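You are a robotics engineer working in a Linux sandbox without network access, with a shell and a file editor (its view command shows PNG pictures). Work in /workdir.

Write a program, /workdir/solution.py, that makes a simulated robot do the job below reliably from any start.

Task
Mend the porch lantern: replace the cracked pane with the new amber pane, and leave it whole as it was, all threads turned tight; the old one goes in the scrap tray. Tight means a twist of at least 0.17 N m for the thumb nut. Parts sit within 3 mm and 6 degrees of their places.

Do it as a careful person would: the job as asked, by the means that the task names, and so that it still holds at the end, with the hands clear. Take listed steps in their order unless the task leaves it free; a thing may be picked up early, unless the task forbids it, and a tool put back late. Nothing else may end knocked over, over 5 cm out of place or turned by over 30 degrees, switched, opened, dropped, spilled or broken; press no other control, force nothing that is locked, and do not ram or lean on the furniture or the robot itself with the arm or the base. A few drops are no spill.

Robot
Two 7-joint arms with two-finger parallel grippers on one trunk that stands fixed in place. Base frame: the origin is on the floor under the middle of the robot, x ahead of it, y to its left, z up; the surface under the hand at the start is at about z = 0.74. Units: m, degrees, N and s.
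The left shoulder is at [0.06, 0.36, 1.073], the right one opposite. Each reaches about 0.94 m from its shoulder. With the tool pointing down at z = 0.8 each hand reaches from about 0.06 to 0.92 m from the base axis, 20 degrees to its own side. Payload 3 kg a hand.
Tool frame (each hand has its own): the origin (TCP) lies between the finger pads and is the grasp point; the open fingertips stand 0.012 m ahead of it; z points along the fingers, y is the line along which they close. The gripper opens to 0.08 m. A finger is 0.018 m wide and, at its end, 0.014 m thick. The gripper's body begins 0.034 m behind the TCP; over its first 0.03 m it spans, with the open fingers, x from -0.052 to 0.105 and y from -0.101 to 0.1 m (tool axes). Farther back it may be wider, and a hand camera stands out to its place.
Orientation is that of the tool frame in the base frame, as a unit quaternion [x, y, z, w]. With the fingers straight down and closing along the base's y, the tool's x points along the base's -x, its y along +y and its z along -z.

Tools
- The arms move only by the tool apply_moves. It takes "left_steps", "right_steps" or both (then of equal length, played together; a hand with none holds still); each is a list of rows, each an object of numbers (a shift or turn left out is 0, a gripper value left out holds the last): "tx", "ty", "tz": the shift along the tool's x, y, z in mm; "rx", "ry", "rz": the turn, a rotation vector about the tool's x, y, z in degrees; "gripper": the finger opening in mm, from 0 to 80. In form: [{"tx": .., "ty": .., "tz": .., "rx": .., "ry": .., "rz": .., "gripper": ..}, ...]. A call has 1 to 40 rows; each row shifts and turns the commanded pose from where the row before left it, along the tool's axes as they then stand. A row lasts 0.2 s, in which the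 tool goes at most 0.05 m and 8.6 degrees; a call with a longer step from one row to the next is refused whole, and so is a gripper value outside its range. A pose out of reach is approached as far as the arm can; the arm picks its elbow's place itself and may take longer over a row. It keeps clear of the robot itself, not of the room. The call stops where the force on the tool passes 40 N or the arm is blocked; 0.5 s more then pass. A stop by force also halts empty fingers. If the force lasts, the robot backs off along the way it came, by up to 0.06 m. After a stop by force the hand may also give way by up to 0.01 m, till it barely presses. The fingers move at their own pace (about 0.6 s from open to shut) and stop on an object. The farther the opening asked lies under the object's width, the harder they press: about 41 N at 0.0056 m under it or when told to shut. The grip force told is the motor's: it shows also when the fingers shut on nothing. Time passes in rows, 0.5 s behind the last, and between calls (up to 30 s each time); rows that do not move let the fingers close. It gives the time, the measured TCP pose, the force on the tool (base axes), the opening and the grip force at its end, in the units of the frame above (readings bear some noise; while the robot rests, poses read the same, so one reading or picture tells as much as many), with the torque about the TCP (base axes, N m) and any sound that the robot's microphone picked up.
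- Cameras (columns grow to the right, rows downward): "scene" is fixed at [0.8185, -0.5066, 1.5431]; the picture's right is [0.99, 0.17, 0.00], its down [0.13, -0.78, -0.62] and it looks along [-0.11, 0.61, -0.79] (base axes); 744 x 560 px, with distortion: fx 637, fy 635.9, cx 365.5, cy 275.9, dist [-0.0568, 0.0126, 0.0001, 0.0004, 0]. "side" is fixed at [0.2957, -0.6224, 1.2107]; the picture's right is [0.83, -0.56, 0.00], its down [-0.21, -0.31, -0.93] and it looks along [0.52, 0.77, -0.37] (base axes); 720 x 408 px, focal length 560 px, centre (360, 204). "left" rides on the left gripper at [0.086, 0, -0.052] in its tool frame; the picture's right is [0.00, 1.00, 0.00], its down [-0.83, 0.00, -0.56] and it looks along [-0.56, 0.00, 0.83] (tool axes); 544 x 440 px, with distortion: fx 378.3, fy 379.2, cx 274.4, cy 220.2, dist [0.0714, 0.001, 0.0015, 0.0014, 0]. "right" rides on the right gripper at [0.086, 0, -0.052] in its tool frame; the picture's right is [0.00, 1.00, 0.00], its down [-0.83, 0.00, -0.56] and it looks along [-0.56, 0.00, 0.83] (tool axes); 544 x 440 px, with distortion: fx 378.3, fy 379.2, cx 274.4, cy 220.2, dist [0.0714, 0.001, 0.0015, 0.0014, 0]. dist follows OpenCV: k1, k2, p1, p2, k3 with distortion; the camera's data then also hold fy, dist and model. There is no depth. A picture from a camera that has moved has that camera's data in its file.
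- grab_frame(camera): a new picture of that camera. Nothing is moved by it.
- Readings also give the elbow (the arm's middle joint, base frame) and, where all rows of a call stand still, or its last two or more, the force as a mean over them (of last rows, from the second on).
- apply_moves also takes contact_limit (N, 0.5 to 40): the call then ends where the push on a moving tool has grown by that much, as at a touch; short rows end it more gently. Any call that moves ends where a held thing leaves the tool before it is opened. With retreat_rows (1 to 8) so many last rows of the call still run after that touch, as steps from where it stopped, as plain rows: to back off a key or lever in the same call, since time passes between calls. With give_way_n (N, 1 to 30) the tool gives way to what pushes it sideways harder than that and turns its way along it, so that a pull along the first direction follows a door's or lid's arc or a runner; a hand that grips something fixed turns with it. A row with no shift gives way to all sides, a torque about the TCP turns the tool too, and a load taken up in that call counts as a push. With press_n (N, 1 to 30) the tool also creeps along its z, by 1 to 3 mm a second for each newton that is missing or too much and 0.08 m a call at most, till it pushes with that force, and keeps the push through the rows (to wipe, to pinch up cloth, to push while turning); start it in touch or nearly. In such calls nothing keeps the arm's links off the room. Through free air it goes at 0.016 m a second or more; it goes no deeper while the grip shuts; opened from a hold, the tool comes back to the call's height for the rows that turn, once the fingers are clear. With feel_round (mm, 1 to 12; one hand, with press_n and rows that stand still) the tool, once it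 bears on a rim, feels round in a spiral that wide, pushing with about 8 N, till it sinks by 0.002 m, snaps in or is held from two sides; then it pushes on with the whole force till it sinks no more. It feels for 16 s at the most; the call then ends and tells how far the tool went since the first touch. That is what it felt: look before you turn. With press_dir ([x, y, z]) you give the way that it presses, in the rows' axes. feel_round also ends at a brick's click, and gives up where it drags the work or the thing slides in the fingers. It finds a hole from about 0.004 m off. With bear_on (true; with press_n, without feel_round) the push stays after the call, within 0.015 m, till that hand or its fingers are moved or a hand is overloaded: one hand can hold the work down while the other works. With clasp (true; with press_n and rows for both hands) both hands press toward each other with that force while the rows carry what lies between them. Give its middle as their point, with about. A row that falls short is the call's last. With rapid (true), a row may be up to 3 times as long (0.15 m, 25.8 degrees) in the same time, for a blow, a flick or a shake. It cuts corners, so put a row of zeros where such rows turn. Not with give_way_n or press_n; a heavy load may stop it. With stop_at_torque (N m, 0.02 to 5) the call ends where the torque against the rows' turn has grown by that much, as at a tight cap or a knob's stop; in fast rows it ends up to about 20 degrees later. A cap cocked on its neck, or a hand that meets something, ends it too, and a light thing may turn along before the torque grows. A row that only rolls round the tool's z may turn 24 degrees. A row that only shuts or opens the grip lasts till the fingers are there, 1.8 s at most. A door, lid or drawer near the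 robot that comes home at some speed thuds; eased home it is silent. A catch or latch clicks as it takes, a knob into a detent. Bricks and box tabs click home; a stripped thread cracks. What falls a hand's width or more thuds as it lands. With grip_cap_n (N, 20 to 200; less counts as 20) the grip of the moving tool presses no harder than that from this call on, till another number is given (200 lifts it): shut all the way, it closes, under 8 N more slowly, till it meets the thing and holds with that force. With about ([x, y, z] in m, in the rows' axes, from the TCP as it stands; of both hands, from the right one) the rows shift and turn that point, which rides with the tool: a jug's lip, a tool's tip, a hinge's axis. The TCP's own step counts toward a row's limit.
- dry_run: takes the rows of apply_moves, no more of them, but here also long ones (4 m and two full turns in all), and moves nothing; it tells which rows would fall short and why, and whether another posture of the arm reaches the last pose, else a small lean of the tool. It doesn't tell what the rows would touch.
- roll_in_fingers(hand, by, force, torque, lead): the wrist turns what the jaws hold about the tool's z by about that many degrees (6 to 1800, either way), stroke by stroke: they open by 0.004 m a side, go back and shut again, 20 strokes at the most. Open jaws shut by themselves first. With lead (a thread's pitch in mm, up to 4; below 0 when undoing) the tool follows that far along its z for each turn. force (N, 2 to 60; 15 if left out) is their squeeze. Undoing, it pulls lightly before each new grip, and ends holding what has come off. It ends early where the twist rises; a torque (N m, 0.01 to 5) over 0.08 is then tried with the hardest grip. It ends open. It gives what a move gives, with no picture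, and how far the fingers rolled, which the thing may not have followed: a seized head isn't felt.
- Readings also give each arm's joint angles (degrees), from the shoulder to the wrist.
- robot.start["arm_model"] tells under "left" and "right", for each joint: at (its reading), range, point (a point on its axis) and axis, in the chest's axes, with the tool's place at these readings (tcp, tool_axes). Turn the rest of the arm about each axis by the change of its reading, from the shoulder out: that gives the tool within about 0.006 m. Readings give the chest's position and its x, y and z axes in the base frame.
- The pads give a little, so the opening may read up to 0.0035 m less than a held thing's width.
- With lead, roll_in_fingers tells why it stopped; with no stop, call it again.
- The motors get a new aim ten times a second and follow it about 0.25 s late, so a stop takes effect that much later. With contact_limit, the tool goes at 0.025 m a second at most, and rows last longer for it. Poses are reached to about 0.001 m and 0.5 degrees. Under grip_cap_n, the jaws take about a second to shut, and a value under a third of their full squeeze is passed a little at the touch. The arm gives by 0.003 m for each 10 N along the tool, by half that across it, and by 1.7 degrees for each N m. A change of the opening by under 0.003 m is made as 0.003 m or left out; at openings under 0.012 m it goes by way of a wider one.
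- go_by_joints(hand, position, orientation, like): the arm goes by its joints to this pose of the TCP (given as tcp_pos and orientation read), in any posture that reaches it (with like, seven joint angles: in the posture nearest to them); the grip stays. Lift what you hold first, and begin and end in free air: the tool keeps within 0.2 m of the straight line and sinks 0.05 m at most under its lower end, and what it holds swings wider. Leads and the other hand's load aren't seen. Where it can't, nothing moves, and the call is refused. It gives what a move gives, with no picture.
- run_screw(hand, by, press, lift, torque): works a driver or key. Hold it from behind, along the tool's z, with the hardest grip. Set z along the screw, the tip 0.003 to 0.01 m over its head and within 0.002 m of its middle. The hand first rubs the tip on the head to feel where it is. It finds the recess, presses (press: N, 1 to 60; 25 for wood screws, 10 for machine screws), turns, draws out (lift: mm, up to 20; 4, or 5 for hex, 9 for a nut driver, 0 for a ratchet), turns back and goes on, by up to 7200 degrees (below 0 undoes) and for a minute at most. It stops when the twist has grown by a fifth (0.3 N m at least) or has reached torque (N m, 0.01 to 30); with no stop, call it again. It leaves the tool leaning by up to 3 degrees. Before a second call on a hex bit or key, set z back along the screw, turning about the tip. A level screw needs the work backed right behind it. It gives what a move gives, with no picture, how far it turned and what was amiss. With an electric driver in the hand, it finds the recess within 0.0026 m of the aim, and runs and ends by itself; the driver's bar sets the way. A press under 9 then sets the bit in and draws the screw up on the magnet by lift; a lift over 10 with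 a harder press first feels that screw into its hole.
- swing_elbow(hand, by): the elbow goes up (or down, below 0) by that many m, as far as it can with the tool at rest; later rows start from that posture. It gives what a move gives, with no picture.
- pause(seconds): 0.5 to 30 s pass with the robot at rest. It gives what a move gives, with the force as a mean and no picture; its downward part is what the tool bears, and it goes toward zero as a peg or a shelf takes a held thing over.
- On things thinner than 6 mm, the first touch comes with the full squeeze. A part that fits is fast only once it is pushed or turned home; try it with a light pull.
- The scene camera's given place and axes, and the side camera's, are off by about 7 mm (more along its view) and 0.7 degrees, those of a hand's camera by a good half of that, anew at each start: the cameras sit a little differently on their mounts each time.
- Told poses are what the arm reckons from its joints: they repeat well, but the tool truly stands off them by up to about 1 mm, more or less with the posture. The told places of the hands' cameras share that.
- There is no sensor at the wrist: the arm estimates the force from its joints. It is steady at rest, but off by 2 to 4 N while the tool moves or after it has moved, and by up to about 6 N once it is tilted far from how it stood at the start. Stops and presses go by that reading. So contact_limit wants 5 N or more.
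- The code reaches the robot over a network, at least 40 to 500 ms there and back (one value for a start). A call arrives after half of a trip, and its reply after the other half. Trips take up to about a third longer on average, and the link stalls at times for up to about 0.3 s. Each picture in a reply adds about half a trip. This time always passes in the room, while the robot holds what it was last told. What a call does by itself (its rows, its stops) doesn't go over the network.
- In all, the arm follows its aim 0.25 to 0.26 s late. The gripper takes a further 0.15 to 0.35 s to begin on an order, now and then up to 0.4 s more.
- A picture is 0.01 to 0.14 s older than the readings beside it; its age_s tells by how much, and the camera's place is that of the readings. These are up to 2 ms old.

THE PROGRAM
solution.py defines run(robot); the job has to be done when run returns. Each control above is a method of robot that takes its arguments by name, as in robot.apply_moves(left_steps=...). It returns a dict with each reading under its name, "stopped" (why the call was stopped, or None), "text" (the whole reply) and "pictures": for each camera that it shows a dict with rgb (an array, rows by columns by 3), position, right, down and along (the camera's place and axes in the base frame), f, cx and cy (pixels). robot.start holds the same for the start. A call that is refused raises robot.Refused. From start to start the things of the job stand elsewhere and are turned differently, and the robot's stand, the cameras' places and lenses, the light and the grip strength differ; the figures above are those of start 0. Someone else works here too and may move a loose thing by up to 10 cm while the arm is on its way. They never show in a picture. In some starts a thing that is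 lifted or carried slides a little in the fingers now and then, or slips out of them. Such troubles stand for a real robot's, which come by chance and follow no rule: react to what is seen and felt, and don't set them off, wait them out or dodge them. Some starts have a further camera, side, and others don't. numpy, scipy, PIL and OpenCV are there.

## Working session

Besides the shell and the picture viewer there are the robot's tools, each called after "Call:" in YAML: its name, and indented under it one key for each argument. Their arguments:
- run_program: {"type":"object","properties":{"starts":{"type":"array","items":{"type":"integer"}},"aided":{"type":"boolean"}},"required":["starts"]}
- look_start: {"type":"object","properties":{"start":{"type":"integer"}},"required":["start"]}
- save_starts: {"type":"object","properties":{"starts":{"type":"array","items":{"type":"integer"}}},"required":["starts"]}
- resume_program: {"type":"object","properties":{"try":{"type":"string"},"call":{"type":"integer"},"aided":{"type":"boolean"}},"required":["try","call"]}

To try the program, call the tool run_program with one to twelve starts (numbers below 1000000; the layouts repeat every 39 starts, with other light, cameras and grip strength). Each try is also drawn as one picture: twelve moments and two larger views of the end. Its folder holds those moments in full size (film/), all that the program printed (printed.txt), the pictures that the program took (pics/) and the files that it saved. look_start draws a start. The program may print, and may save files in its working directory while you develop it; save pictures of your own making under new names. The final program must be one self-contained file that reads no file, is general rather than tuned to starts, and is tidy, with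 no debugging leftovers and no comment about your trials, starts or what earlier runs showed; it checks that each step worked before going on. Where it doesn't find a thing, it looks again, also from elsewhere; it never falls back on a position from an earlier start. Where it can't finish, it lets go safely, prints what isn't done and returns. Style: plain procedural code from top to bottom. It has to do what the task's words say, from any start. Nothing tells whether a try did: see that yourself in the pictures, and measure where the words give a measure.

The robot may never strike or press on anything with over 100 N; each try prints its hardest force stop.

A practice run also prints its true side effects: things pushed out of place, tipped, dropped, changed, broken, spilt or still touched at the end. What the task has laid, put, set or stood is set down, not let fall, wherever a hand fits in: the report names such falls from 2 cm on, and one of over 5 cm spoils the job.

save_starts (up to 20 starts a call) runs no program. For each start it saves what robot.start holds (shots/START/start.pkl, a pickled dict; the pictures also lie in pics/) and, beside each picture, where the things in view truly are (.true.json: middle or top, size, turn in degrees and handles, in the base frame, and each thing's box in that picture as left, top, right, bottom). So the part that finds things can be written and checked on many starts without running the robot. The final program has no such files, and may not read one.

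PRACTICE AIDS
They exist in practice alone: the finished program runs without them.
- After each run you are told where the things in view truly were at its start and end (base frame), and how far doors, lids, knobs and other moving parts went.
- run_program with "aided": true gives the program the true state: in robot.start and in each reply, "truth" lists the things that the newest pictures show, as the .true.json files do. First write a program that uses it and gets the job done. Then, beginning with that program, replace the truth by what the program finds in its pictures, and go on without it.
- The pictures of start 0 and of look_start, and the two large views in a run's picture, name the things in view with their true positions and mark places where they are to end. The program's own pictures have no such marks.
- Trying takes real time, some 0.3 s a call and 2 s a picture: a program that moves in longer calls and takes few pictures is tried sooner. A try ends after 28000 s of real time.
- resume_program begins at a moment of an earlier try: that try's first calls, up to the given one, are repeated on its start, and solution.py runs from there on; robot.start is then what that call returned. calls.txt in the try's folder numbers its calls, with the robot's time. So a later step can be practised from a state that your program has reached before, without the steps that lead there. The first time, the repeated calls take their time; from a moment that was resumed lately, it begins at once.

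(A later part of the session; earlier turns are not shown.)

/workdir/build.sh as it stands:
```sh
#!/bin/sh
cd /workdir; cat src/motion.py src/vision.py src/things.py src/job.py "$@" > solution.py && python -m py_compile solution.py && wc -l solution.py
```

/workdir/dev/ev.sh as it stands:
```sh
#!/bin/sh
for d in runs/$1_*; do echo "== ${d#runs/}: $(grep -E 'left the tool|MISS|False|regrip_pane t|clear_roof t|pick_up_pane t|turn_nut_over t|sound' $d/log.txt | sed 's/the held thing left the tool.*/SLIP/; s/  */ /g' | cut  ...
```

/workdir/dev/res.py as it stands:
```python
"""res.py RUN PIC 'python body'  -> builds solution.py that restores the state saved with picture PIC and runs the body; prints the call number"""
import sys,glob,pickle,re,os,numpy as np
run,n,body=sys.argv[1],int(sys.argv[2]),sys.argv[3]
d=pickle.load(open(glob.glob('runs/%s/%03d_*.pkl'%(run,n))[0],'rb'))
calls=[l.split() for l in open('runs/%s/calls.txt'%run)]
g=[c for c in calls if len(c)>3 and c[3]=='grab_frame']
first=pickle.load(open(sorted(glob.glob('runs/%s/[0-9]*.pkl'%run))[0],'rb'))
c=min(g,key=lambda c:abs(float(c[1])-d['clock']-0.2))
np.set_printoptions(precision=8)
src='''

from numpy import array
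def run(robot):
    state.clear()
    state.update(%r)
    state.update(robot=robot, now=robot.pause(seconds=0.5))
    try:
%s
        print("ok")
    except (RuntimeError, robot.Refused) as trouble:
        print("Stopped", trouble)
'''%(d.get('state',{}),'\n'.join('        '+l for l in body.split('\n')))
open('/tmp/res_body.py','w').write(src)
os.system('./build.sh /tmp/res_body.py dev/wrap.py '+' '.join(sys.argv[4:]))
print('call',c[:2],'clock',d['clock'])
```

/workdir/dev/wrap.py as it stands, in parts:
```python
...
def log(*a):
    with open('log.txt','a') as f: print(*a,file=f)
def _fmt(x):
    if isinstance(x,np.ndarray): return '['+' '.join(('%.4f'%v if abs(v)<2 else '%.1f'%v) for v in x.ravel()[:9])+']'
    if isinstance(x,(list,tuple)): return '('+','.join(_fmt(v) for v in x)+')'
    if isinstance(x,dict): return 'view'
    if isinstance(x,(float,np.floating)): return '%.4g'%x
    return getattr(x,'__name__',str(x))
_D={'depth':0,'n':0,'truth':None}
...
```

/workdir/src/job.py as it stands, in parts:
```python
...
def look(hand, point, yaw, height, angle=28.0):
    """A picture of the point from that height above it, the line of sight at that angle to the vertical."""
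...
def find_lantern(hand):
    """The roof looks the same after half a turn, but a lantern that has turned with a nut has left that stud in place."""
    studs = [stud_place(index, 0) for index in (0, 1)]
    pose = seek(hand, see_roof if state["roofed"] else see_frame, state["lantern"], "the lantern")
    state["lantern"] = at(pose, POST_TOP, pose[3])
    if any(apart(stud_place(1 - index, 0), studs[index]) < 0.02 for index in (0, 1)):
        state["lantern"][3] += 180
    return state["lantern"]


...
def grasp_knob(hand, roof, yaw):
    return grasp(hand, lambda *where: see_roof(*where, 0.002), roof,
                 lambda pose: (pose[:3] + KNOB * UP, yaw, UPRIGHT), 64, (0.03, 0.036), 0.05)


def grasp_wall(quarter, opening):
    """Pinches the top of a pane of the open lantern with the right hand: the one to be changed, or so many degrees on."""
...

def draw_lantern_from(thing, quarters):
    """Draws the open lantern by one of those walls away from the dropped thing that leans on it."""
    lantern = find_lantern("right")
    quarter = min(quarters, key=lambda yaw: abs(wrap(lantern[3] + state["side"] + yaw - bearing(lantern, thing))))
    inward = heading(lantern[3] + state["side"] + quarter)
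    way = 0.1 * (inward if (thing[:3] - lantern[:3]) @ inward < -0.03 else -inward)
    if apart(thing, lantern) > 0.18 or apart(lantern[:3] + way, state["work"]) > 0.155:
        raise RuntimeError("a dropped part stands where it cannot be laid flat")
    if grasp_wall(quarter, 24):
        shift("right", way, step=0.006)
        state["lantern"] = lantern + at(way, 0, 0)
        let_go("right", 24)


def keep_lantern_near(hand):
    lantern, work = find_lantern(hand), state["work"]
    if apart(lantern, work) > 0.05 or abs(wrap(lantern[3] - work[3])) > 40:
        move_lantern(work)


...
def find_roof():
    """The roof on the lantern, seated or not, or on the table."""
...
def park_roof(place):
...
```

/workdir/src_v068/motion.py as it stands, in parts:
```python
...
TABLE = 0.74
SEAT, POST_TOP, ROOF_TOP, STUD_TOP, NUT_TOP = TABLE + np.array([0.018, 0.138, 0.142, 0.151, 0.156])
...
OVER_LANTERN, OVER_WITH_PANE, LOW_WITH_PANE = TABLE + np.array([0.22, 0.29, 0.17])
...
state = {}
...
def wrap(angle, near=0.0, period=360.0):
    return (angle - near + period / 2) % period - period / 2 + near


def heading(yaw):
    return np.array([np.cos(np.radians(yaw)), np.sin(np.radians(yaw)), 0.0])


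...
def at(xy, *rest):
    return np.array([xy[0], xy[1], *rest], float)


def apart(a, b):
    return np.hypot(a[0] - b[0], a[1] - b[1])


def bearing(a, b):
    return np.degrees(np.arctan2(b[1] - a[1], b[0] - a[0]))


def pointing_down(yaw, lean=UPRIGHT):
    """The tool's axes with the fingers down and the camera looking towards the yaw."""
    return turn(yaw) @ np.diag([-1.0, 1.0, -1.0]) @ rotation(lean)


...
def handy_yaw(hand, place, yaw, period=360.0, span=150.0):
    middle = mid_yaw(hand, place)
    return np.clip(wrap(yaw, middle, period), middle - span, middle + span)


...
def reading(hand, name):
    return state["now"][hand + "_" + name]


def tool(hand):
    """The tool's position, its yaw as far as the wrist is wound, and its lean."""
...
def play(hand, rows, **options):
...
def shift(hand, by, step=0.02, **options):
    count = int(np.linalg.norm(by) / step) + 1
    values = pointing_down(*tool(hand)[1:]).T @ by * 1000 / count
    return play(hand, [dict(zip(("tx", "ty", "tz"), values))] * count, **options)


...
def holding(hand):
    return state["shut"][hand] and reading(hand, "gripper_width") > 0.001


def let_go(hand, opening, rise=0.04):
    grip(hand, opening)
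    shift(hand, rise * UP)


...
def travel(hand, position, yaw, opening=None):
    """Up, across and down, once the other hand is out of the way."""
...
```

Call:
resume_program:
  try: "068_start101"
  call: 295
  aided: true

```text
start 101: the program ran to its end; ended at 705 s after 23 calls; force stops 0; side effects: lantern frame was pushed out of place; picture: runs/069_start101/film.png
truly, at the start (base frame, m): amber pane middle [0.725, 0.192, 0.807], turned -15.0 degrees; amber pane middle [0.678, -0.051, 0.817], turned 0.0 degrees; amber pane middle [0.724, -0.005, 0.817], turned 90.0 degrees; amber pane middle [0.678, 0.041, 0.817], turned -180.0 degrees; lantern roof middle [0.678, -0.005, 0.905], turned -90.0 degrees; thumb nut middle [0.632, 0.041, 0.889], turned -90.0 degrees; thumb nut middle [0.724, -0.051, 0.889], turned -90.0 degrees; cracked pane middle [0.632, -0.005, 0.817], turned -90.0 degrees; scrap tray top [0.708, -0.24, 0.744], turned -90.0 degrees; scrap tray middle [0.708, -0.24, 0.752], turned -90.0 degrees; lantern frame middle [0.678, -0.005, 0.815], turned -90.0 degrees; pane stand middle [0.726, 0.195, 0.755], turned -15.0 degrees; pine blank middle [0.698, 0.283, 0.749], turned 0.0 degrees; aluminum fence middle [0.698, 0.367, 0.766], turned 0.0 degrees; stop peg middle [0.658, 0.418, 0.767], turned -90.0 degrees; peg holder middle [0.698, 0.39, 0.75], turned -90.0 degrees
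truly, at the end (base frame, m): amber pane middle [0.725, 0.192, 0.807], turned -15.0 degrees; amber pane middle [0.441, 0.021, 0.817], turned -179.0 degrees; amber pane middle [0.395, -0.026, 0.817], turned -89.0 degrees; amber pane middle [0.443, -0.071, 0.817], turned 2.0 degrees; lantern roof middle [0.364, -0.21, 0.767], turned 92.0 degrees; thumb nut middle [0.433, 0.213, 0.747], turned -157.0 degrees; thumb nut middle [0.483, 0.267, 0.747], turned -158.0 degrees; cracked pane middle [0.734, -0.256, 0.745], turned 91.0 degrees; scrap tray top [0.717, -0.241, 0.744], turned -90.0 degrees; scrap tray middle [0.717, -0.241, 0.752], turned -90.0 degrees; lantern frame middle [0.442, -0.025, 0.815], turned 91.0 degrees; lantern leaflet middle [0.932, -0.078, 0.873], turned -86.0 degrees
None
1
ok
clock 704.6 pics 7 cpu 2
```

```bash
cd /workdir && cat > /tmp/body.txt <<'E'
rng=np.random.default_rng(1)
place=state["work"][:2]+(-0.08,-0.185)
park_roof(place)
for k,dist in enumerate((0.09,0.12,0.07,0.105,0.055,0.08,0.095,0.13,0.065,0.11)):
    keep_lantern_near("right") if False else None
    lantern=find_lantern("right")
    if apart(lantern,state["work"])>0.03:
        way=at(state["work"][:2]-lantern[:2],0)
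        q=min((0,90,180,270),key=lambda y:abs(wrap(lantern[3]+state["side"]+y-bearing(lantern,state["work"]))))
        grasp_wall(q,24); shift("right",way,step=0.006); state["lantern"]=lantern+at(way,0,0); let_go("right",24); lantern=find_lantern("right")
    roof=find_roof(); first=handy_yaw("right",roof,bearing(roof,lantern)); roof=grasp_knob("right",roof,first)
    if roof is None: continue
    yaw=handy_yaw("right",lantern,lantern[3]-roof[3]+first,180)+rng.uniform(-30,30)
    out=heading(bearing(lantern,roof))
    travel("right",at(lantern[:3]+(dist+0.06)*out,OVER_LANTERN),yaw)
    if holding("right"):
        v=pointing_down(yaw).T@(-0.03*out)*1000
        play("right",[dict(tx=v[0],ty=v[1],gripper=64),dict(tx=v[0],ty=v[1]),dict(tx=v[0]/2,ty=v[1]/2),{},{}])
    state["roof"]=at(tool("right")[0],POST_TOP,roof[3]); let_go("right",64); look("right",at(lantern[:3]+0.08*out,TABLE),0,0.36)
    log("DROP",k,dist,[(round(apart(t["centre"],lantern),3),t["centre"][2],t["tilt"]) for t in _D["truth"] if t["name"]=="lantern roof"])
    park_roof(place)
E
python dev/res.py 068_start103 76 "$(cat /tmp/body.txt)"
```

```text
1657 solution.py
call ['398', '700.9'] clock 700.8
```

Call:
resume_program:
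  try: "068_start103"
  call: 398
  aided: true

```text
start 103: the program ran to its end; ended at 1309 s after 342 calls; force stops 0; side effects: lantern frame was pushed out of place; lantern roof was dropped, not set down; picture: runs/070_start103/film.png
truly, at the start (base frame, m): amber pane middle [0.587, 0.176, 0.807], turned 33.0 degrees; amber pane middle [0.678, -0.001, 0.817], turned 0.0 degrees; amber pane middle [0.724, 0.045, 0.817], turned 90.0 degrees; amber pane middle [0.678, 0.091, 0.817], turned -180.0 degrees; lantern roof middle [0.678, 0.045, 0.905], turned -90.0 degrees; thumb nut middle [0.632, 0.091, 0.889], turned -90.0 degrees; thumb nut middle [0.724, -0.001, 0.889], turned -90.0 degrees; cracked pane middle [0.632, 0.045, 0.817], turned -90.0 degrees; scrap tray top [0.708, -0.19, 0.744], turned -90.0 degrees; pane stand middle [0.585, 0.178, 0.755], turned 33.0 degrees; aluminum fence middle [0.698, 0.417, 0.766], turned 0.0 degrees; pine blank middle [0.698, 0.333, 0.749], turned 0.0 degrees; stop peg middle [0.658, 0.468, 0.767], turned -90.0 degrees; peg holder middle [0.698, 0.44, 0.75], turned -90.0 degrees; scrap tray middle [0.708, -0.19, 0.752], turned -90.0 degrees; stop peg middle [0.738, 0.468, 0.767], turned -90.0 degrees
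truly, at the end (base frame, m): amber pane middle [0.489, 0.128, 0.817], turned -90.0 degrees; amber pane middle [0.443, 0.174, 0.817], turned -180.0 degrees; amber pane middle [0.397, 0.127, 0.817], turned -90.0 degrees; amber pane middle [0.443, 0.081, 0.817], turned 0.0 degrees; lantern roof middle [0.446, -0.164, 0.766], turned -78.0 degrees; thumb nut middle [0.433, 0.265, 0.747], turned -179.0 degrees; thumb nut middle [0.374, 0.221, 0.747], turned 149.0 degrees; cracked pane middle [0.725, -0.192, 0.745], turned 90.0 degrees; scrap tray top [0.708, -0.19, 0.744], turned -90.0 degrees; lantern frame middle [0.443, 0.127, 0.815], turned 90.0 degrees; star knob middle [0.57, 0.545, 0.752], turned 90.0 degrees; pane stand middle [0.585, 0.178, 0.755], turned 34.0 degrees; stop peg middle [0.658, 0.468, 0.767], turned -90.0 degrees
Stopped the roof is not to be seen
clock 1309.0 pics 78 cpu 42
```

```bash
cd /workdir && grep -E 'DROP|MISS|left the tool|draw_lantern_from t|see_(roof|frame) #[0-9]+ None| F$' runs/070_start103/log.txt | sed 's/the held thing left.*/SLIP/; s/^ *//; s/see_roof //; s/draw_lantern_from/draw/' | cut -c1-60 | tr '\n' ';' | sed 's/DROP/\nDROP/g'
```

```text
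#1 None q0.42;#2 None q0.54;> draw t707 [0.4121 -0.0504 0.7400 -178.4] (0,90,180,270);
DROP 0 0.09 [(np.float64(0.136), 0.776, 7)];#17 None q0.41;#18 None q0.47;> draw t838 [0.4141 -0.0440 0.7400 -181.7] (0,90,180,270);
DROP 1 0.12 [(np.float64(0.146), 0.767, 0)];#33 None q0.43;> draw t971 [0.3941 -0.1104 0.7401 -163.1] (0,90,180,270);! t1017 r [0.3951 -0.1105 0.9419] y79 w0.0 SLIP;
DROP 2 0.07 [(np.float64(0.152), 0.776, 8)];#51 None q0.36;#52 None q0.49;> draw t1126 [0.4222 -0.0228 0.7400 -174.8] (0,90,180,270);
DROP 3 0.105 [(np.float64(0.191), 0.766, 138)];#67 None q0.41;#68 None q0.46;> draw t1259 [0.4096 -0.0558 0.7400 -225.0] (0,90,180,270);#71 None q0.29;#72 None q0.32;#73 None q0.23;#74 None q0.27;#75 None q0.50;#76 None q0.46;#77 None q0.54;#78 None q0.34;
```

```bash
cd /workdir && cat > dev/inject2.py <<'E'


# ---- development: open the fingers at random points of a carry, to practise the recovery ----
_play2=play; _R={'rng':None,'n':{'pane':0,'nut':0,'roof':0}}
_RATE={'pane':1.0,'nut':0.35,'roof':0.9}
def play(hand,rows,**o):
    f=sys._getframe(1); names=set()
    while f: names.add(f.f_code.co_name); f=f.f_back
    if _R['rng'] is None: _R['rng']=np.random.default_rng(int(state['robot'].start['pictures']['scene']['rgb'].sum())+int(time.time()))
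    w=reading(hand,'gripper_width'); rng=_R['rng']
    if holding(hand) and not {'move_lantern','draw_lantern_from','withdraw','regrip_nut'}&names and 'press_n' not in o:
        kind='pane' if w<0.006 else 'nut' if w<0.029 else 'roof'
        way=sum(np.linalg.norm([r.get(k,0) for k in('tx','ty','tz')]) for r in rows)/1000
        if way>0.015 and _R['n'][kind]<2 and tool(hand)[0][2]+0.0>0.75 and rng.random()<1-np.exp(-_RATE[kind]*way):
            n=int(rng.integers(len(rows))); rows=[dict(r) for r in rows[:n+2]]; rows[n]['gripper']=w*1000+11
            _R['n'][kind]+=1; _play2(hand,rows+[{},{}]); state['shut'][hand]=False
            log('INJECTED',kind,'t%.0f'%state['now']['clock'],_fmt(tool(hand)[0])); return True
    return _play2(hand,rows,**o)
E
sed -i 's/MISS|False/MISS|INJECTED|draw_lantern_from t/' dev/ev.sh; ./build.sh dev/wrap.py dev/inject2.py
```

```text
1641 solution.py
```

Call:
run_program:
  starts: [107,108,109,110,111,112,113,114,115,116,117,118]
  aided: true

```text
start 107: the program ran to its end; ended at 1607 s after 872 calls; force stops 0; side effects: none; picture: runs/071_start107/film.png
truly, at the start (base frame, m): amber pane middle [0.689, 0.237, 0.807], turned 6.0 degrees; amber pane middle [0.728, 0.049, 0.817], turned 0.0 degrees; amber pane middle [0.728, 0.141, 0.817], turned -180.0 degrees; lantern roof middle [0.728, 0.095, 0.905], turned -90.0 degrees; thumb nut middle [0.682, 0.141, 0.889], turned -90.0 degrees; thumb nut middle [0.774, 0.049, 0.889], turned -90.0 degrees; cracked pane middle [0.682, 0.095, 0.817], turned -90.0 degrees; scrap tray top [0.758, -0.14, 0.744], turned -90.0 degrees; pane stand middle [0.689, 0.24, 0.755], turned 6.0 degrees; pine blank middle [0.748, 0.383, 0.749], turned 0.0 degrees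; aluminum fence middle [0.748, 0.467, 0.766], turned 0.0 degrees; lantern frame middle [0.728, 0.095, 0.815], turned -90.0 degrees; stop peg middle [0.708, 0.518, 0.767], turned -90.0 degrees; peg holder middle [0.748, 0.49, 0.75], turned -90.0 degrees; stop peg middle [0.788, 0.518, 0.767], turned -90.0 degrees; scrap tray middle [0.758, -0.14, 0.752], turned -90.0 degrees
truly, at the end (base frame, m): amber pane middle [0.682, 0.095, 0.817], turned 90.0 degrees; amber pane middle [0.728, 0.048, 0.817], turned 0.0 degrees; lantern roof middle [0.728, 0.095, 0.905], turned -90.0 degrees; thumb nut middle [0.774, 0.049, 0.889], turned 95.0 degrees; thumb nut middle [0.682, 0.141, 0.889], turned 118.0 degrees; cracked pane middle [0.775, -0.148, 0.745], turned -90.0 degrees; scrap tray top [0.758, -0.14, 0.744], turned -90.0 degrees; star knob middle [0.62, 0.595, 0.752], turned 90.0 degrees
The lantern is mended.
clock 1606.7 pics 145 cpu 68

start 108: the program ran to its end; ended at 1275 s after 741 calls; force stops 0; side effects: none; picture: runs/071_start108/film.png
truly, at the start (base frame, m): amber pane middle [0.785, 0.245, 0.807], turned 36.0 degrees; amber pane middle [0.728, 0.049, 0.817], turned 0.0 degrees; amber pane middle [0.728, 0.141, 0.817], turned -180.0 degrees; lantern roof middle [0.728, 0.095, 0.905], turned -90.0 degrees; thumb nut middle [0.682, 0.141, 0.889], turned -90.0 degrees; thumb nut middle [0.774, 0.049, 0.889], turned -90.0 degrees; cracked pane middle [0.682, 0.095, 0.817], turned -90.0 degrees; scrap tray top [0.758, -0.14, 0.744], turned -90.0 degrees; pane stand middle [0.783, 0.247, 0.755], turned 36.0 degrees; pine blank middle [0.748, 0.383, 0.749], turned 0.0 degrees; lantern frame middle [0.728, 0.095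, 0.815], turned -90.0 degrees; aluminum fence middle [0.748, 0.467, 0.766], turned 0.0 degrees; scrap tray middle [0.758, -0.14, 0.752], turned -90.0 degrees; stop peg middle [0.708, 0.518, 0.767], turned -90.0 degrees; peg holder middle [0.748, 0.49, 0.75], turned -90.0 degrees; stop peg middle [0.788, 0.518, 0.767], turned -90.0 degrees
truly, at the end (base frame, m): amber pane middle [0.682, 0.095, 0.817], turned 90.0 degrees; lantern roof middle [0.729, 0.095, 0.905], turned -90.0 degrees; thumb nut middle [0.683, 0.142, 0.889], turned 138.0 degrees; thumb nut middle [0.775, 0.05, 0.889], turned 80.0 degrees; cracked pane middle [0.775, -0.14, 0.745], turned 90.0 degrees; scrap tray top [0.758, -0.14, 0.744], turned -90.0 degrees
The lantern is mended.
clock 1274.5 pics 120 cpu 62

start 109: the program ran to its end; ended at 1382 s after 767 calls; force stops 0; side effects: none; picture: runs/071_start109/film.png
truly, at the start (base frame, m): amber pane middle [0.628, 0.17, 0.807], turned -24.0 degrees; amber pane middle [0.728, -0.001, 0.817], turned 0.0 degrees; amber pane middle [0.728, 0.091, 0.817], turned -180.0 degrees; lantern roof middle [0.728, 0.045, 0.905], turned -90.0 degrees; thumb nut middle [0.682, 0.091, 0.889], turned -90.0 degrees; thumb nut middle [0.774, -0.001, 0.889], turned -90.0 degrees; cracked pane middle [0.682, 0.045, 0.817], turned -90.0 degrees; scrap tray top [0.758, -0.19, 0.744], turned -90.0 degrees; scrap tray middle [0.758, -0.19, 0.752], turned -90.0 degrees; pane stand middle [0.629, 0.173, 0.755], turned -24.0 degrees; lantern frame middle [0.728, 0.045, 0.815], turned -90.0 degrees; pine blank middle [0.748, 0.333, 0.749], turned 0.0 degrees; aluminum fence middle [0.748, 0.417, 0.766], turned 0.0 degrees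; stop peg middle [0.708, 0.468, 0.767], turned -90.0 degrees; peg holder middle [0.748, 0.44, 0.75], turned -90.0 degrees
truly, at the end (base frame, m): amber pane middle [0.682, 0.044, 0.817], turned 90.0 degrees; amber pane middle [0.728, -0.003, 0.817], turned 0.0 degrees; lantern roof middle [0.728, 0.044, 0.905], turned -90.0 degrees; thumb nut middle [0.682, 0.09, 0.889], turned 123.0 degrees; thumb nut middle [0.774, -0.002, 0.889], turned 55.0 degrees; cracked pane middle [0.775, -0.192, 0.745], turned 90.0 degrees; scrap tray top [0.758, -0.19, 0.744], turned -90.0 degrees; star knob middle [0.62, 0.545, 0.752], turned 90.0 degrees
The lantern is mended.
clock 1381.7 pics 133 cpu 61

start 110: the program ran to its end; ended at 1619 s after 797 calls; force stops 0; side effects: none; picture: runs/071_start110/film.png
truly, at the start (base frame, m): amber pane middle [0.699, 0.286, 0.807], turned -31.0 degrees; amber pane middle [0.678, 0.099, 0.817], turned 0.0 degrees; amber pane middle [0.724, 0.145, 0.817], turned 90.0 degrees; amber pane middle [0.678, 0.191, 0.817], turned -180.0 degrees; lantern roof middle [0.678, 0.145, 0.905], turned -90.0 degrees; thumb nut middle [0.632, 0.191, 0.889], turned -90.0 degrees; thumb nut middle [0.724, 0.099, 0.889], turned -90.0 degrees; cracked pane middle [0.632, 0.145, 0.817], turned -90.0 degrees; scrap tray top [0.708, -0.09, 0.744], turned -90.0 degrees; pane stand middle [0.701, 0.288, 0.755], turned -31.0 degrees; lantern frame middle [0.678, 0.145, 0.815], turned -90.0 degrees; pine blank middle [0.698, 0.433, 0.749], turned 0.0 degrees; aluminum fence middle [0.698, 0.517, 0.766], turned 0.0 degrees; scrap tray middle [0.708, -0.09, 0.752], turned -90.0 degrees; stop peg middle [0.658, 0.568, 0.767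], turned -90.0 degrees; peg holder middle [0.698, 0.54, 0.75], turned -90.0 degrees
truly, at the end (base frame, m): amber pane middle [0.631, 0.144, 0.817], turned 90.0 degrees; amber pane middle [0.678, 0.097, 0.817], turned 0.0 degrees; amber pane middle [0.724, 0.144, 0.817], turned 90.0 degrees; lantern roof middle [0.677, 0.143, 0.905], turned -90.0 degrees; thumb nut middle [0.632, 0.19, 0.889], turned 67.0 degrees; thumb nut middle [0.723, 0.097, 0.889], turned 75.0 degrees; cracked pane middle [0.725, -0.092, 0.745], turned 90.0 degrees; scrap tray top [0.708, -0.09, 0.744], turned -90.0 degrees; star knob middle [0.57, 0.645, 0.752], turned 90.0 degrees; stop peg middle [0.658, 0.568, 0.767], turned -90.0 degrees; aluminum fence middle [0.698, 0.517, 0.766], turned 0.0 degrees
The lantern is mended.
clock 1618.9 pics 139 cpu 67

start 111: the program ran to its end; ended at 2124 s after 1085 calls; force stops 0; side effects: none; picture: runs/071_start111/film.png
truly, at the start (base frame, m): amber pane middle [0.801, 0.109, 0.807], turned 5.0 degrees; amber pane middle [0.678, -0.051, 0.817], turned 0.0 degrees; amber pane middle [0.678, 0.041, 0.817], turned -180.0 degrees; lantern roof middle [0.678, -0.005, 0.905], turned -90.0 degrees; thumb nut middle [0.632, 0.041, 0.889], turned -90.0 degrees; thumb nut middle [0.724, -0.051, 0.889], turned -90.0 degrees; cracked pane middle [0.632, -0.005, 0.817], turned -90.0 degrees; scrap tray top [0.708, -0.24, 0.744], turned -90.0 degrees; scrap tray middle [0.708, -0.24, 0.752], turned -90.0 degrees; lantern frame middle [0.678, -0.005, 0.815], turned -90.0 degrees; lantern leaflet middle [0.905, -0.162, 0.873], turned -89.0 degrees; pine blank middle [0.698, 0.283, 0.749], turned 0.0 degrees; aluminum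 fence middle [0.698, 0.367, 0.766], turned 0.0 degrees
truly, at the end (base frame, m): amber pane middle [0.634, -0.003, 0.817], turned 90.0 degrees; amber pane middle [0.68, -0.049, 0.817], turned 0.0 degrees; lantern roof middle [0.679, -0.003, 0.905], turned -90.0 degrees; thumb nut middle [0.633, 0.043, 0.889], turned 85.0 degrees; thumb nut middle [0.725, -0.049, 0.889], turned 75.0 degrees; cracked pane middle [0.725, -0.241, 0.745], turned 90.0 degrees; scrap tray top [0.708, -0.24, 0.744], turned -90.0 degrees
The lantern is mended.
clock 2123.7 pics 175 cpu 96

start 112: the program ran to its end; ended at 1165 s after 691 calls; force stops 0; side effects: none; picture: runs/071_start112/film.png
truly, at the start (base frame, m): amber pane middle [0.766, 0.199, 0.807], turned -31.0 degrees; amber pane middle [0.678, -0.001, 0.817], turned 0.0 degrees; amber pane middle [0.724, 0.045, 0.817], turned 90.0 degrees; amber pane middle [0.678, 0.091, 0.817], turned -180.0 degrees; lantern roof middle [0.678, 0.045, 0.905], turned -90.0 degrees; thumb nut middle [0.632, 0.091, 0.889], turned -90.0 degrees; thumb nut middle [0.724, -0.001, 0.889], turned -90.0 degrees; cracked pane middle [0.632, 0.045, 0.817], turned -90.0 degrees; scrap tray top [0.708, -0.19, 0.744], turned -90.0 degrees; scrap tray middle [0.708, -0.19, 0.752], turned -90.0 degrees; pine blank middle [0.698, 0.333, 0.749], turned 0.0 degrees; aluminum fence middle [0.698, 0.417, 0.766], turned 0.0 degrees; lantern frame middle [0.678, 0.045, 0.815], turned -90.0 degrees; pane stand middle [0.767, 0.202, 0.755], turned -31.0 degrees; stop peg middle [0.658, 0.468, 0.767], turned -90.0 degrees; peg holder middle [0.698, 0.44, 0.75], turned -90.0 degrees
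truly, at the end (base frame, m): amber pane middle [0.633, 0.045, 0.817], turned 90.0 degrees; amber pane middle [0.725, 0.045, 0.817], turned 90.0 degrees; amber pane middle [0.678, 0.092, 0.817], turned -180.0 degrees; lantern roof middle [0.678, 0.045, 0.905], turned -90.0 degrees; thumb nut middle [0.632, 0.091, 0.889], turned 94.0 degrees; thumb nut middle [0.725, -0.001, 0.889], turned 106.0 degrees; cracked pane middle [0.725, -0.192, 0.745], turned 90.0 degrees; scrap tray top [0.708, -0.19, 0.744], turned -90.0 degrees
The lantern is mended.
clock 1165.5 pics 114 cpu 58

start 113: the program ran to its end; ended at 1299 s after 734 calls; force stops 0; side effects: none; picture: runs/071_start113/film.png
truly, at the start (base frame, m): amber pane middle [0.809, 0.222, 0.807], turned 13.0 degrees; amber pane middle [0.678, -0.001, 0.817], turned 0.0 degrees; amber pane middle [0.678, 0.091, 0.817], turned -180.0 degrees; lantern roof middle [0.678, 0.045, 0.905], turned -90.0 degrees; thumb nut middle [0.632, 0.091, 0.889], turned -90.0 degrees; thumb nut middle [0.724, -0.001, 0.889], turned -90.0 degrees; cracked pane middle [0.632, 0.045, 0.817], turned -90.0 degrees; scrap tray top [0.708, -0.19, 0.744], turned -90.0 degrees; aluminum fence middle [0.698, 0.417, 0.766], turned 0.0 degrees; pine blank middle [0.698, 0.333, 0.749], turned 0.0 degrees; stop peg middle [0.658, 0.468, 0.767], turned -90.0 degrees; peg holder middle [0.698, 0.44, 0.75], turned -90.0 degrees; stop peg middle [0.738, 0.468, 0.767], turned -90.0 degrees; star knob middle [0.57, 0.545, 0.752], turned 90.0 degrees; pane stand middle [0.808, 0.225, 0.755], turned 13.0 degrees; lantern frame middle [0.678, 0.045, 0.815], turned -90.0 degrees
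truly, at the end (base frame, m): amber pane middle [0.632, 0.046, 0.817], turned 90.0 degrees; amber pane middle [0.679, 0.091, 0.817], turned 180.0 degrees; lantern roof middle [0.679, 0.045, 0.905], turned -90.0 degrees; thumb nut middle [0.632, 0.092, 0.889], turned 87.0 degrees; thumb nut middle [0.724, -0.001, 0.889], turned -8.0 degrees; cracked pane middle [0.725, -0.188, 0.745], turned 90.0 degrees; scrap tray top [0.708, -0.19, 0.744], turned -90.0 degrees
The lantern is mended.
clock 1298.5 pics 118 cpu 60

start 114: the program ran to its end; ended at 2192 s after 1001 calls; force stops 0; side effects: none; picture: runs/071_start114/film.png
truly, at the start (base frame, m): amber pane middle [0.731, 0.168, 0.807], turned 5.0 degrees; amber pane middle [0.728, -0.051, 0.817], turned 0.0 degrees; amber pane middle [0.728, 0.041, 0.817], turned -180.0 degrees; lantern roof middle [0.728, -0.005, 0.905], turned -90.0 degrees; thumb nut middle [0.682, 0.041, 0.889], turned -90.0 degrees; thumb nut middle [0.774, -0.051, 0.889], turned -90.0 degrees; cracked pane middle [0.682, -0.005, 0.817], turned -90.0 degrees; scrap tray top [0.758, -0.24, 0.744], turned -90.0 degrees; aluminum fence middle [0.748, 0.367, 0.766], turned 0.0 degrees; stop peg middle [0.708, 0.418, 0.767], turned -90.0 degrees; pine blank middle [0.748, 0.283, 0.749], turned 0.0 degrees; pane stand middle [0.731, 0.171, 0.755], turned 5.0 degrees; star knob middle [0.62, 0.495, 0.752], turned 90.0 degrees; peg holder middle [0.748, 0.39, 0.75], turned -90.0 degrees; stop peg middle [0.788, 0.418, 0.767], turned -90.0 degrees; lantern frame middle [0.728, -0.005, 0.815], turned -90.0 degrees
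truly, at the end (base frame, m): amber pane middle [0.681, -0.004, 0.817], turned -90.0 degrees; amber pane middle [0.727, -0.051, 0.817], turned 0.0 degrees; amber pane middle [0.727, 0.042, 0.817], turned 180.0 degrees; lantern roof middle [0.727, -0.005, 0.905], turned -90.0 degrees; thumb nut middle [0.681, 0.042, 0.889], turned -172.0 degrees; thumb nut middle [0.773, -0.05, 0.889], turned -177.0 degrees; cracked pane middle [0.775, -0.241, 0.745], turned 90.0 degrees; scrap tray top [0.758, -0.24, 0.744], turned -90.0 degrees; star knob middle [0.62, 0.495, 0.752], turned 90.0 degrees
The lantern is mended.
clock 2191.4 pics 172 cpu 76

start 115: the program ran to its end; ended at 2006 s after 938 calls; force stops 0; side effects: none; picture: runs/071_start115/film.png
truly, at the start (base frame, m): amber pane middle [0.728, 0.198, 0.807], turned 19.0 degrees; amber pane middle [0.678, -0.001, 0.817], turned 0.0 degrees; amber pane middle [0.678, 0.091, 0.817], turned -180.0 degrees; lantern roof middle [0.678, 0.045, 0.905], turned -90.0 degrees; thumb nut middle [0.632, 0.091, 0.889], turned -90.0 degrees; thumb nut middle [0.724, -0.001, 0.889], turned -90.0 degrees; cracked pane middle [0.632, 0.045, 0.817], turned -90.0 degrees; scrap tray top [0.708, -0.19, 0.744], turned -90.0 degrees; scrap tray middle [0.708, -0.19, 0.752], turned -90.0 degrees; lantern frame middle [0.678, 0.045, 0.815], turned -90.0 degrees; pine blank middle [0.698, 0.333, 0.749], turned 0.0 degrees; pane stand middle [0.727, 0.201, 0.755], turned 19.0 degrees; aluminum fence middle [0.698, 0.417, 0.766], turned 0.0 degrees; stop peg middle [0.658, 0.468, 0.767], turned -90.0 degrees; peg holder middle [0.698, 0.44, 0.75], turned -90.0 degrees; stop peg middle [0.738, 0.468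, 0.767], turned -90.0 degrees
truly, at the end (base frame, m): amber pane middle [0.631, 0.046, 0.817], turned 90.0 degrees; amber pane middle [0.677, 0.093, 0.817], turned -180.0 degrees; lantern roof middle [0.678, 0.046, 0.905], turned -90.0 degrees; thumb nut middle [0.631, 0.092, 0.889], turned 97.0 degrees; thumb nut middle [0.724, 0.0, 0.889], turned 55.0 degrees; cracked pane middle [0.726, -0.197, 0.745], turned 91.0 degrees; scrap tray top [0.709, -0.192, 0.744], turned -89.0 degrees; star knob middle [0.57, 0.545, 0.752], turned 90.0 degrees; stop peg middle [0.658, 0.468, 0.767], turned -90.0 degrees
The lantern is mended.
clock 2005.6 pics 150 cpu 75

start 116: the program ran to its end; ended at 885 s after 485 calls; force stops 0; side effects: lantern frame was pushed out of place; picture: runs/071_start116/film.png
truly, at the start (base frame, m): amber pane middle [0.832, 0.153, 0.807], turned 16.0 degrees; amber pane middle [0.728, -0.051, 0.817], turned 0.0 degrees; amber pane middle [0.774, -0.005, 0.817], turned 90.0 degrees; amber pane middle [0.728, 0.041, 0.817], turned -180.0 degrees; lantern roof middle [0.728, -0.005, 0.905], turned -90.0 degrees; thumb nut middle [0.682, 0.041, 0.889], turned -90.0 degrees; thumb nut middle [0.774, -0.051, 0.889], turned -90.0 degrees; cracked pane middle [0.682, -0.005, 0.817], turned -90.0 degrees; scrap tray top [0.758, -0.24, 0.744], turned -90.0 degrees; scrap tray middle [0.758, -0.24, 0.752], turned -90.0 degrees; aluminum fence middle [0.748, 0.367, 0.766], turned 0.0 degrees; pine blank middle [0.748, 0.283, 0.749], turned 0.0 degrees; lantern frame middle [0.728, -0.005, 0.815], turned -90.0 degrees; stop peg middle [0.708, 0.418, 0.767], turned -90.0 degrees; peg holder middle [0.748, 0.39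, 0.75], turned -90.0 degrees; stop peg middle [0.788, 0.418, 0.767], turned -90.0 degrees
truly, at the end (base frame, m): amber pane middle [0.832, 0.153, 0.807], turned 16.0 degrees; amber pane middle [0.493, 0.023, 0.817], turned -179.0 degrees; amber pane middle [0.447, -0.024, 0.817], turned -89.0 degrees; amber pane middle [0.494, -0.069, 0.817], turned 1.0 degrees; lantern roof middle [0.413, -0.21, 0.767], turned 91.0 degrees; thumb nut middle [0.484, 0.216, 0.747], turned 179.0 degrees; thumb nut middle [0.429, 0.169, 0.747], turned -180.0 degrees; cracked pane middle [0.414, -0.292, 0.745], turned -110.0 degrees; scrap tray top [0.758, -0.24, 0.744], turned -90.0 degrees; star knob middle [0.62, 0.495, 0.752], turned 90.0 degrees
Stopped, as the dropped pane could not be picked up. Not done: scrap old pane, fit new pane, put roof on, put nuts on, put lantern back
clock 884.7 pics 124 cpu 67

start 117: the program ran to its end; ended at 1243 s after 537 calls; force stops 0; side effects: lantern frame was pushed out of place; picture: runs/071_start117/film.png
truly, at the start (base frame, m): amber pane middle [0.752, 0.181, 0.807], turned 36.0 degrees; amber pane middle [0.728, -0.001, 0.817], turned 0.0 degrees; amber pane middle [0.728, 0.091, 0.817], turned -180.0 degrees; lantern roof middle [0.728, 0.045, 0.905], turned -90.0 degrees; thumb nut middle [0.682, 0.091, 0.889], turned -90.0 degrees; thumb nut middle [0.774, -0.001, 0.889], turned -90.0 degrees; cracked pane middle [0.682, 0.045, 0.817], turned -90.0 degrees; scrap tray top [0.768, -0.101, 0.744], turned 95.0 degrees; stop peg middle [0.708, 0.468, 0.767], turned -90.0 degrees; aluminum fence middle [0.748, 0.417, 0.766], turned 0.0 degrees; pine blank middle [0.748, 0.333, 0.749],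 turned 0.0 degrees; star knob middle [0.62, 0.545, 0.752], turned 90.0 degrees; scrap tray middle [0.768, -0.101, 0.752], turned 95.0 degrees; peg holder middle [0.748, 0.44, 0.75], turned -90.0 degrees; pane stand middle [0.75, 0.184, 0.755], turned 36.0 degrees
truly, at the end (base frame, m): amber pane middle [0.536, 0.126, 0.817], turned -88.0 degrees; amber pane middle [0.488, 0.171, 0.817], turned -178.0 degrees; amber pane middle [0.444, 0.122, 0.817], turned -88.0 degrees; amber pane middle [0.492, 0.078, 0.817], turned 2.0 degrees; lantern roof middle [0.573, -0.139, 0.766], turned -70.0 degrees; thumb nut middle [0.482, 0.266, 0.747], turned 180.0 degrees; thumb nut middle [0.423, 0.225, 0.747], turned -158.0 degrees; cracked pane middle [0.788, -0.136, 0.745], turned 117.0 degrees; scrap tray top [0.772, -0.142, 0.744], turned 117.0 degrees; star knob middle [0.62, 0.545, 0.752], turned 90.0 degrees
Stopped, as the roof is not to be seen. Not done: put roof on, put nuts on, put lantern back
clock 1242.5 pics 109 cpu 66

start 118: the program ran to its end; ended at 1545 s after 798 calls; force stops 0; side effects: lantern cracked was dropped, not set down; picture: runs/071_start118/film.png
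truly, at the start (base frame, m): amber pane middle [0.634, 0.169, 0.807], turned -22.0 degrees; amber pane middle [0.678, -0.001, 0.817], turned 0.0 degrees; amber pane middle [0.678, 0.091, 0.817], turned -180.0 degrees; lantern roof middle [0.678, 0.045, 0.905], turned -90.0 degrees; thumb nut middle [0.632, 0.091, 0.889], turned -90.0 degrees; thumb nut middle [0.724, -0.001, 0.889], turned -90.0 degrees; cracked pane middle [0.632, 0.045, 0.817], turned -90.0 degrees; scrap tray top [0.708, -0.19, 0.744], turned -90.0 degrees; aluminum fence middle [0.698, 0.417, 0.766], turned 0.0 degrees; stop peg middle [0.658, 0.468, 0.767], turned -90.0 degrees; scrap tray middle [0.708, -0.19, 0.752], turned -90.0 degrees; pine blank middle [0.698, 0.333, 0.749], turned 0.0 degrees; peg holder middle [0.698, 0.44, 0.75], turned -90.0 degrees; pane stand middle [0.635, 0.172, 0.755], turned -22.0 degrees; stop peg middle [0.738, 0.468, 0.767], turned -90.0 degrees; star knob middle [0.57, 0.545, 0.752], turned 90.0 degrees
truly, at the end (base frame, m): amber pane middle [0.632, 0.045, 0.817], turned 90.0 degrees; amber pane middle [0.679, -0.001, 0.817], turned 0.0 degrees; lantern roof middle [0.679, 0.045, 0.905], turned -90.0 degrees; thumb nut middle [0.633, 0.091, 0.889], turned 69.0 degrees; thumb nut middle [0.725, -0.001, 0.889], turned 35.0 degrees; cracked pane middle [0.725, -0.187, 0.745], turned 91.0 degrees; scrap tray top [0.709, -0.189, 0.744], turned -90.0 degrees; star knob middle [0.57, 0.545, 0.752], turned 90.0 degrees; stop peg middle [0.658, 0.468, 0.767], turned -90.0 degrees
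The lantern is mended.
clock 1545.3 pics 138 cpu 69
```

```bash
cd /workdir && wc -l src/*.py && sh dev/ev.sh 071 | head -60; cat dev/dl.sh; cat dev/ev.sh
```

```text
  939 src/job.py
  212 src/motion.py
  226 src/things.py
  183 src/vision.py
 1560 total
== 071_start107: INJECTED pane t581 [0.6169 -0.1394 0.9097]; > pick_up_pane t600 [0.6169 -0.1394 0.9097] True; grasp MISS t910 [0.4241 0.2632 0.7944] w0.0441;INJECTED nut t1269 [0.4718 0.3001 0.9604]; > clear_roof t1272;
== 071_start108: 
== 071_start109: INJECTED nut t311 [0.4848 0.2658 0.7847]; > clear_roof t314;INJECTED pane t572 [0.5422 0.0234 0.8894];INJECTED pane t604 [0.5428 0.0235 0.9294]; ! t848 l [0.4277 0.2216 0.9039] y-25 w0.0 SLIP; > clear_roof t848;
== 071_start110: INJECTED nut t494 [0.4599 0.3114 0.9606]; > clear_roof t497;INJECTED pane t620 [0.5467 0.1368 1.0301]; > pick_up_pane t638 [0.5467 0.1368 1.0301] True; ! t1276 l [0.4337 0.2791 0.9592] y-12 w0.0 SLIP; > clear_roof t1276;
== 071_start111: INJECTED nut t616 [0.3899 0.0582 0.9599]; > clear_roof t619;INJECTED pane t802 [0.6613 0.0280 0.9814]; > pick_up_pane t841 [0.6613 0.0280 0.9814] False; > regrip_pane t1010 right 0.097;INJECTED pane t1017 [0.6634 -0.0065 0.8673]; > pick_up_pane t1044 [0.6634 -0.0065 0.8673] False; > turn_nut_over t1430 True;INJECTED nut t1440 [0.4205 0.3591 0.8546]; > turn_nut_over t1476 True;
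== 071_start112: INJECTED roof t664 [0.4429 0.0252 0.9350];
== 071_start113: INJECTED roof t511 [0.3637 -0.1579 0.8084];
== 071_start114:  ! t546 l [0.4449 0.0158 0.9286] y57 w0.0 SLIP; > clear_roof t546;INJECTED pane t813 [0.6823 0.0793 0.9622]; > pick_up_pane t845 [0.6823 0.0793 0.9622] False;INJECTED pane t1010 [0.6246 -0.0197 1.0303]; > pick_up_pane t1042 [0.6246 -0.0197 1.0303] False; ! t1286 r [0.4117 -0.2111 0.8715] y66 w0.0 SLIP; ! t1664 l [0.4961 0.0391 0.9610] y10 w0.0 SLIP; > clear_roof t1664;
== 071_start115: INJECTED pane t663 [0.5773 0.0258 1.0306]; > pick_up_pane t680 [0.5773 0.0258 1.0306] True;INJECTED pane t890 [0.5774 0.0255 1.0297]; > pick_up_pane t928 [0.5774 0.0255 1.0297] False; > regrip_pane t1155 right 0.105; > regrip_pane t1212 right 0.0946; > regrip_pane t1278 right 0.0948;
== 071_start116: INJECTED nut t462 [0.4273 0.1687 0.7850]; > clear_roof t464; ! t572 r [0.6186 -0.1737 0.9454] y90 w0.0 SLIP; > pick_up_pane t586 [0.6186 -0.1737 0.9454] True; ! t712 r [0.5699 -0.3138 0.9106] y-10 w0.0 SLIP; > pick_up_pane t725 [0.5699 -0.3138 0.9106] True;
== 071_start117: INJECTED pane t744 [0.5684 0.0280 1.0208]; > pick_up_pane t783 [0.5684 0.0280 1.0208] False;INJECTED pane t972 [0.5798 -0.2203 0.9272]; > pick_up_pane t999 [0.5798 -0.2203 0.9272] False;INJECTED roof t1171 [0.4660 -0.0276 0.9603]; > draw_lantern_from t1183 [0.4660 -0.0276 0.7400 -178.0] (0;
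== 071_start118: INJECTED pane t565 [0.5745 -0.0434 0.9905]; > pick_up_pane t580 [0.5745 -0.0434 0.9905] True;INJECTED pane t735 [0.7066 -0.1899 0.9109]; > pick_up_pane t751 [0.7066 -0.1899 0.9109] True; > pick_up_pane t796 [0.6950 -0.1877 0.7923] True;
#!/bin/sh
grep -vE 'see_pane_top|see_frame|see_table|see_tray|see_new_pane|straighten' runs/$1/log.txt | sed 's/the force on the tool changed.*/F/; s/the torque grew.*/TQ/' | cut -c1-${2:-150}
#!/bin/sh
for d in runs/$1_*; do echo "== ${d#runs/}: $(grep -E 'left the tool|MISS|INJECTED|draw_lantern_from t|regrip_pane t|clear_roof t|pick_up_pane t|turn_nut_over t|sound' $d/log.txt | sed 's/the held thing left the tool.*/SLIP/; s/  */ /g' | cut -c1-60 | tr '\n' ';')"; done
```

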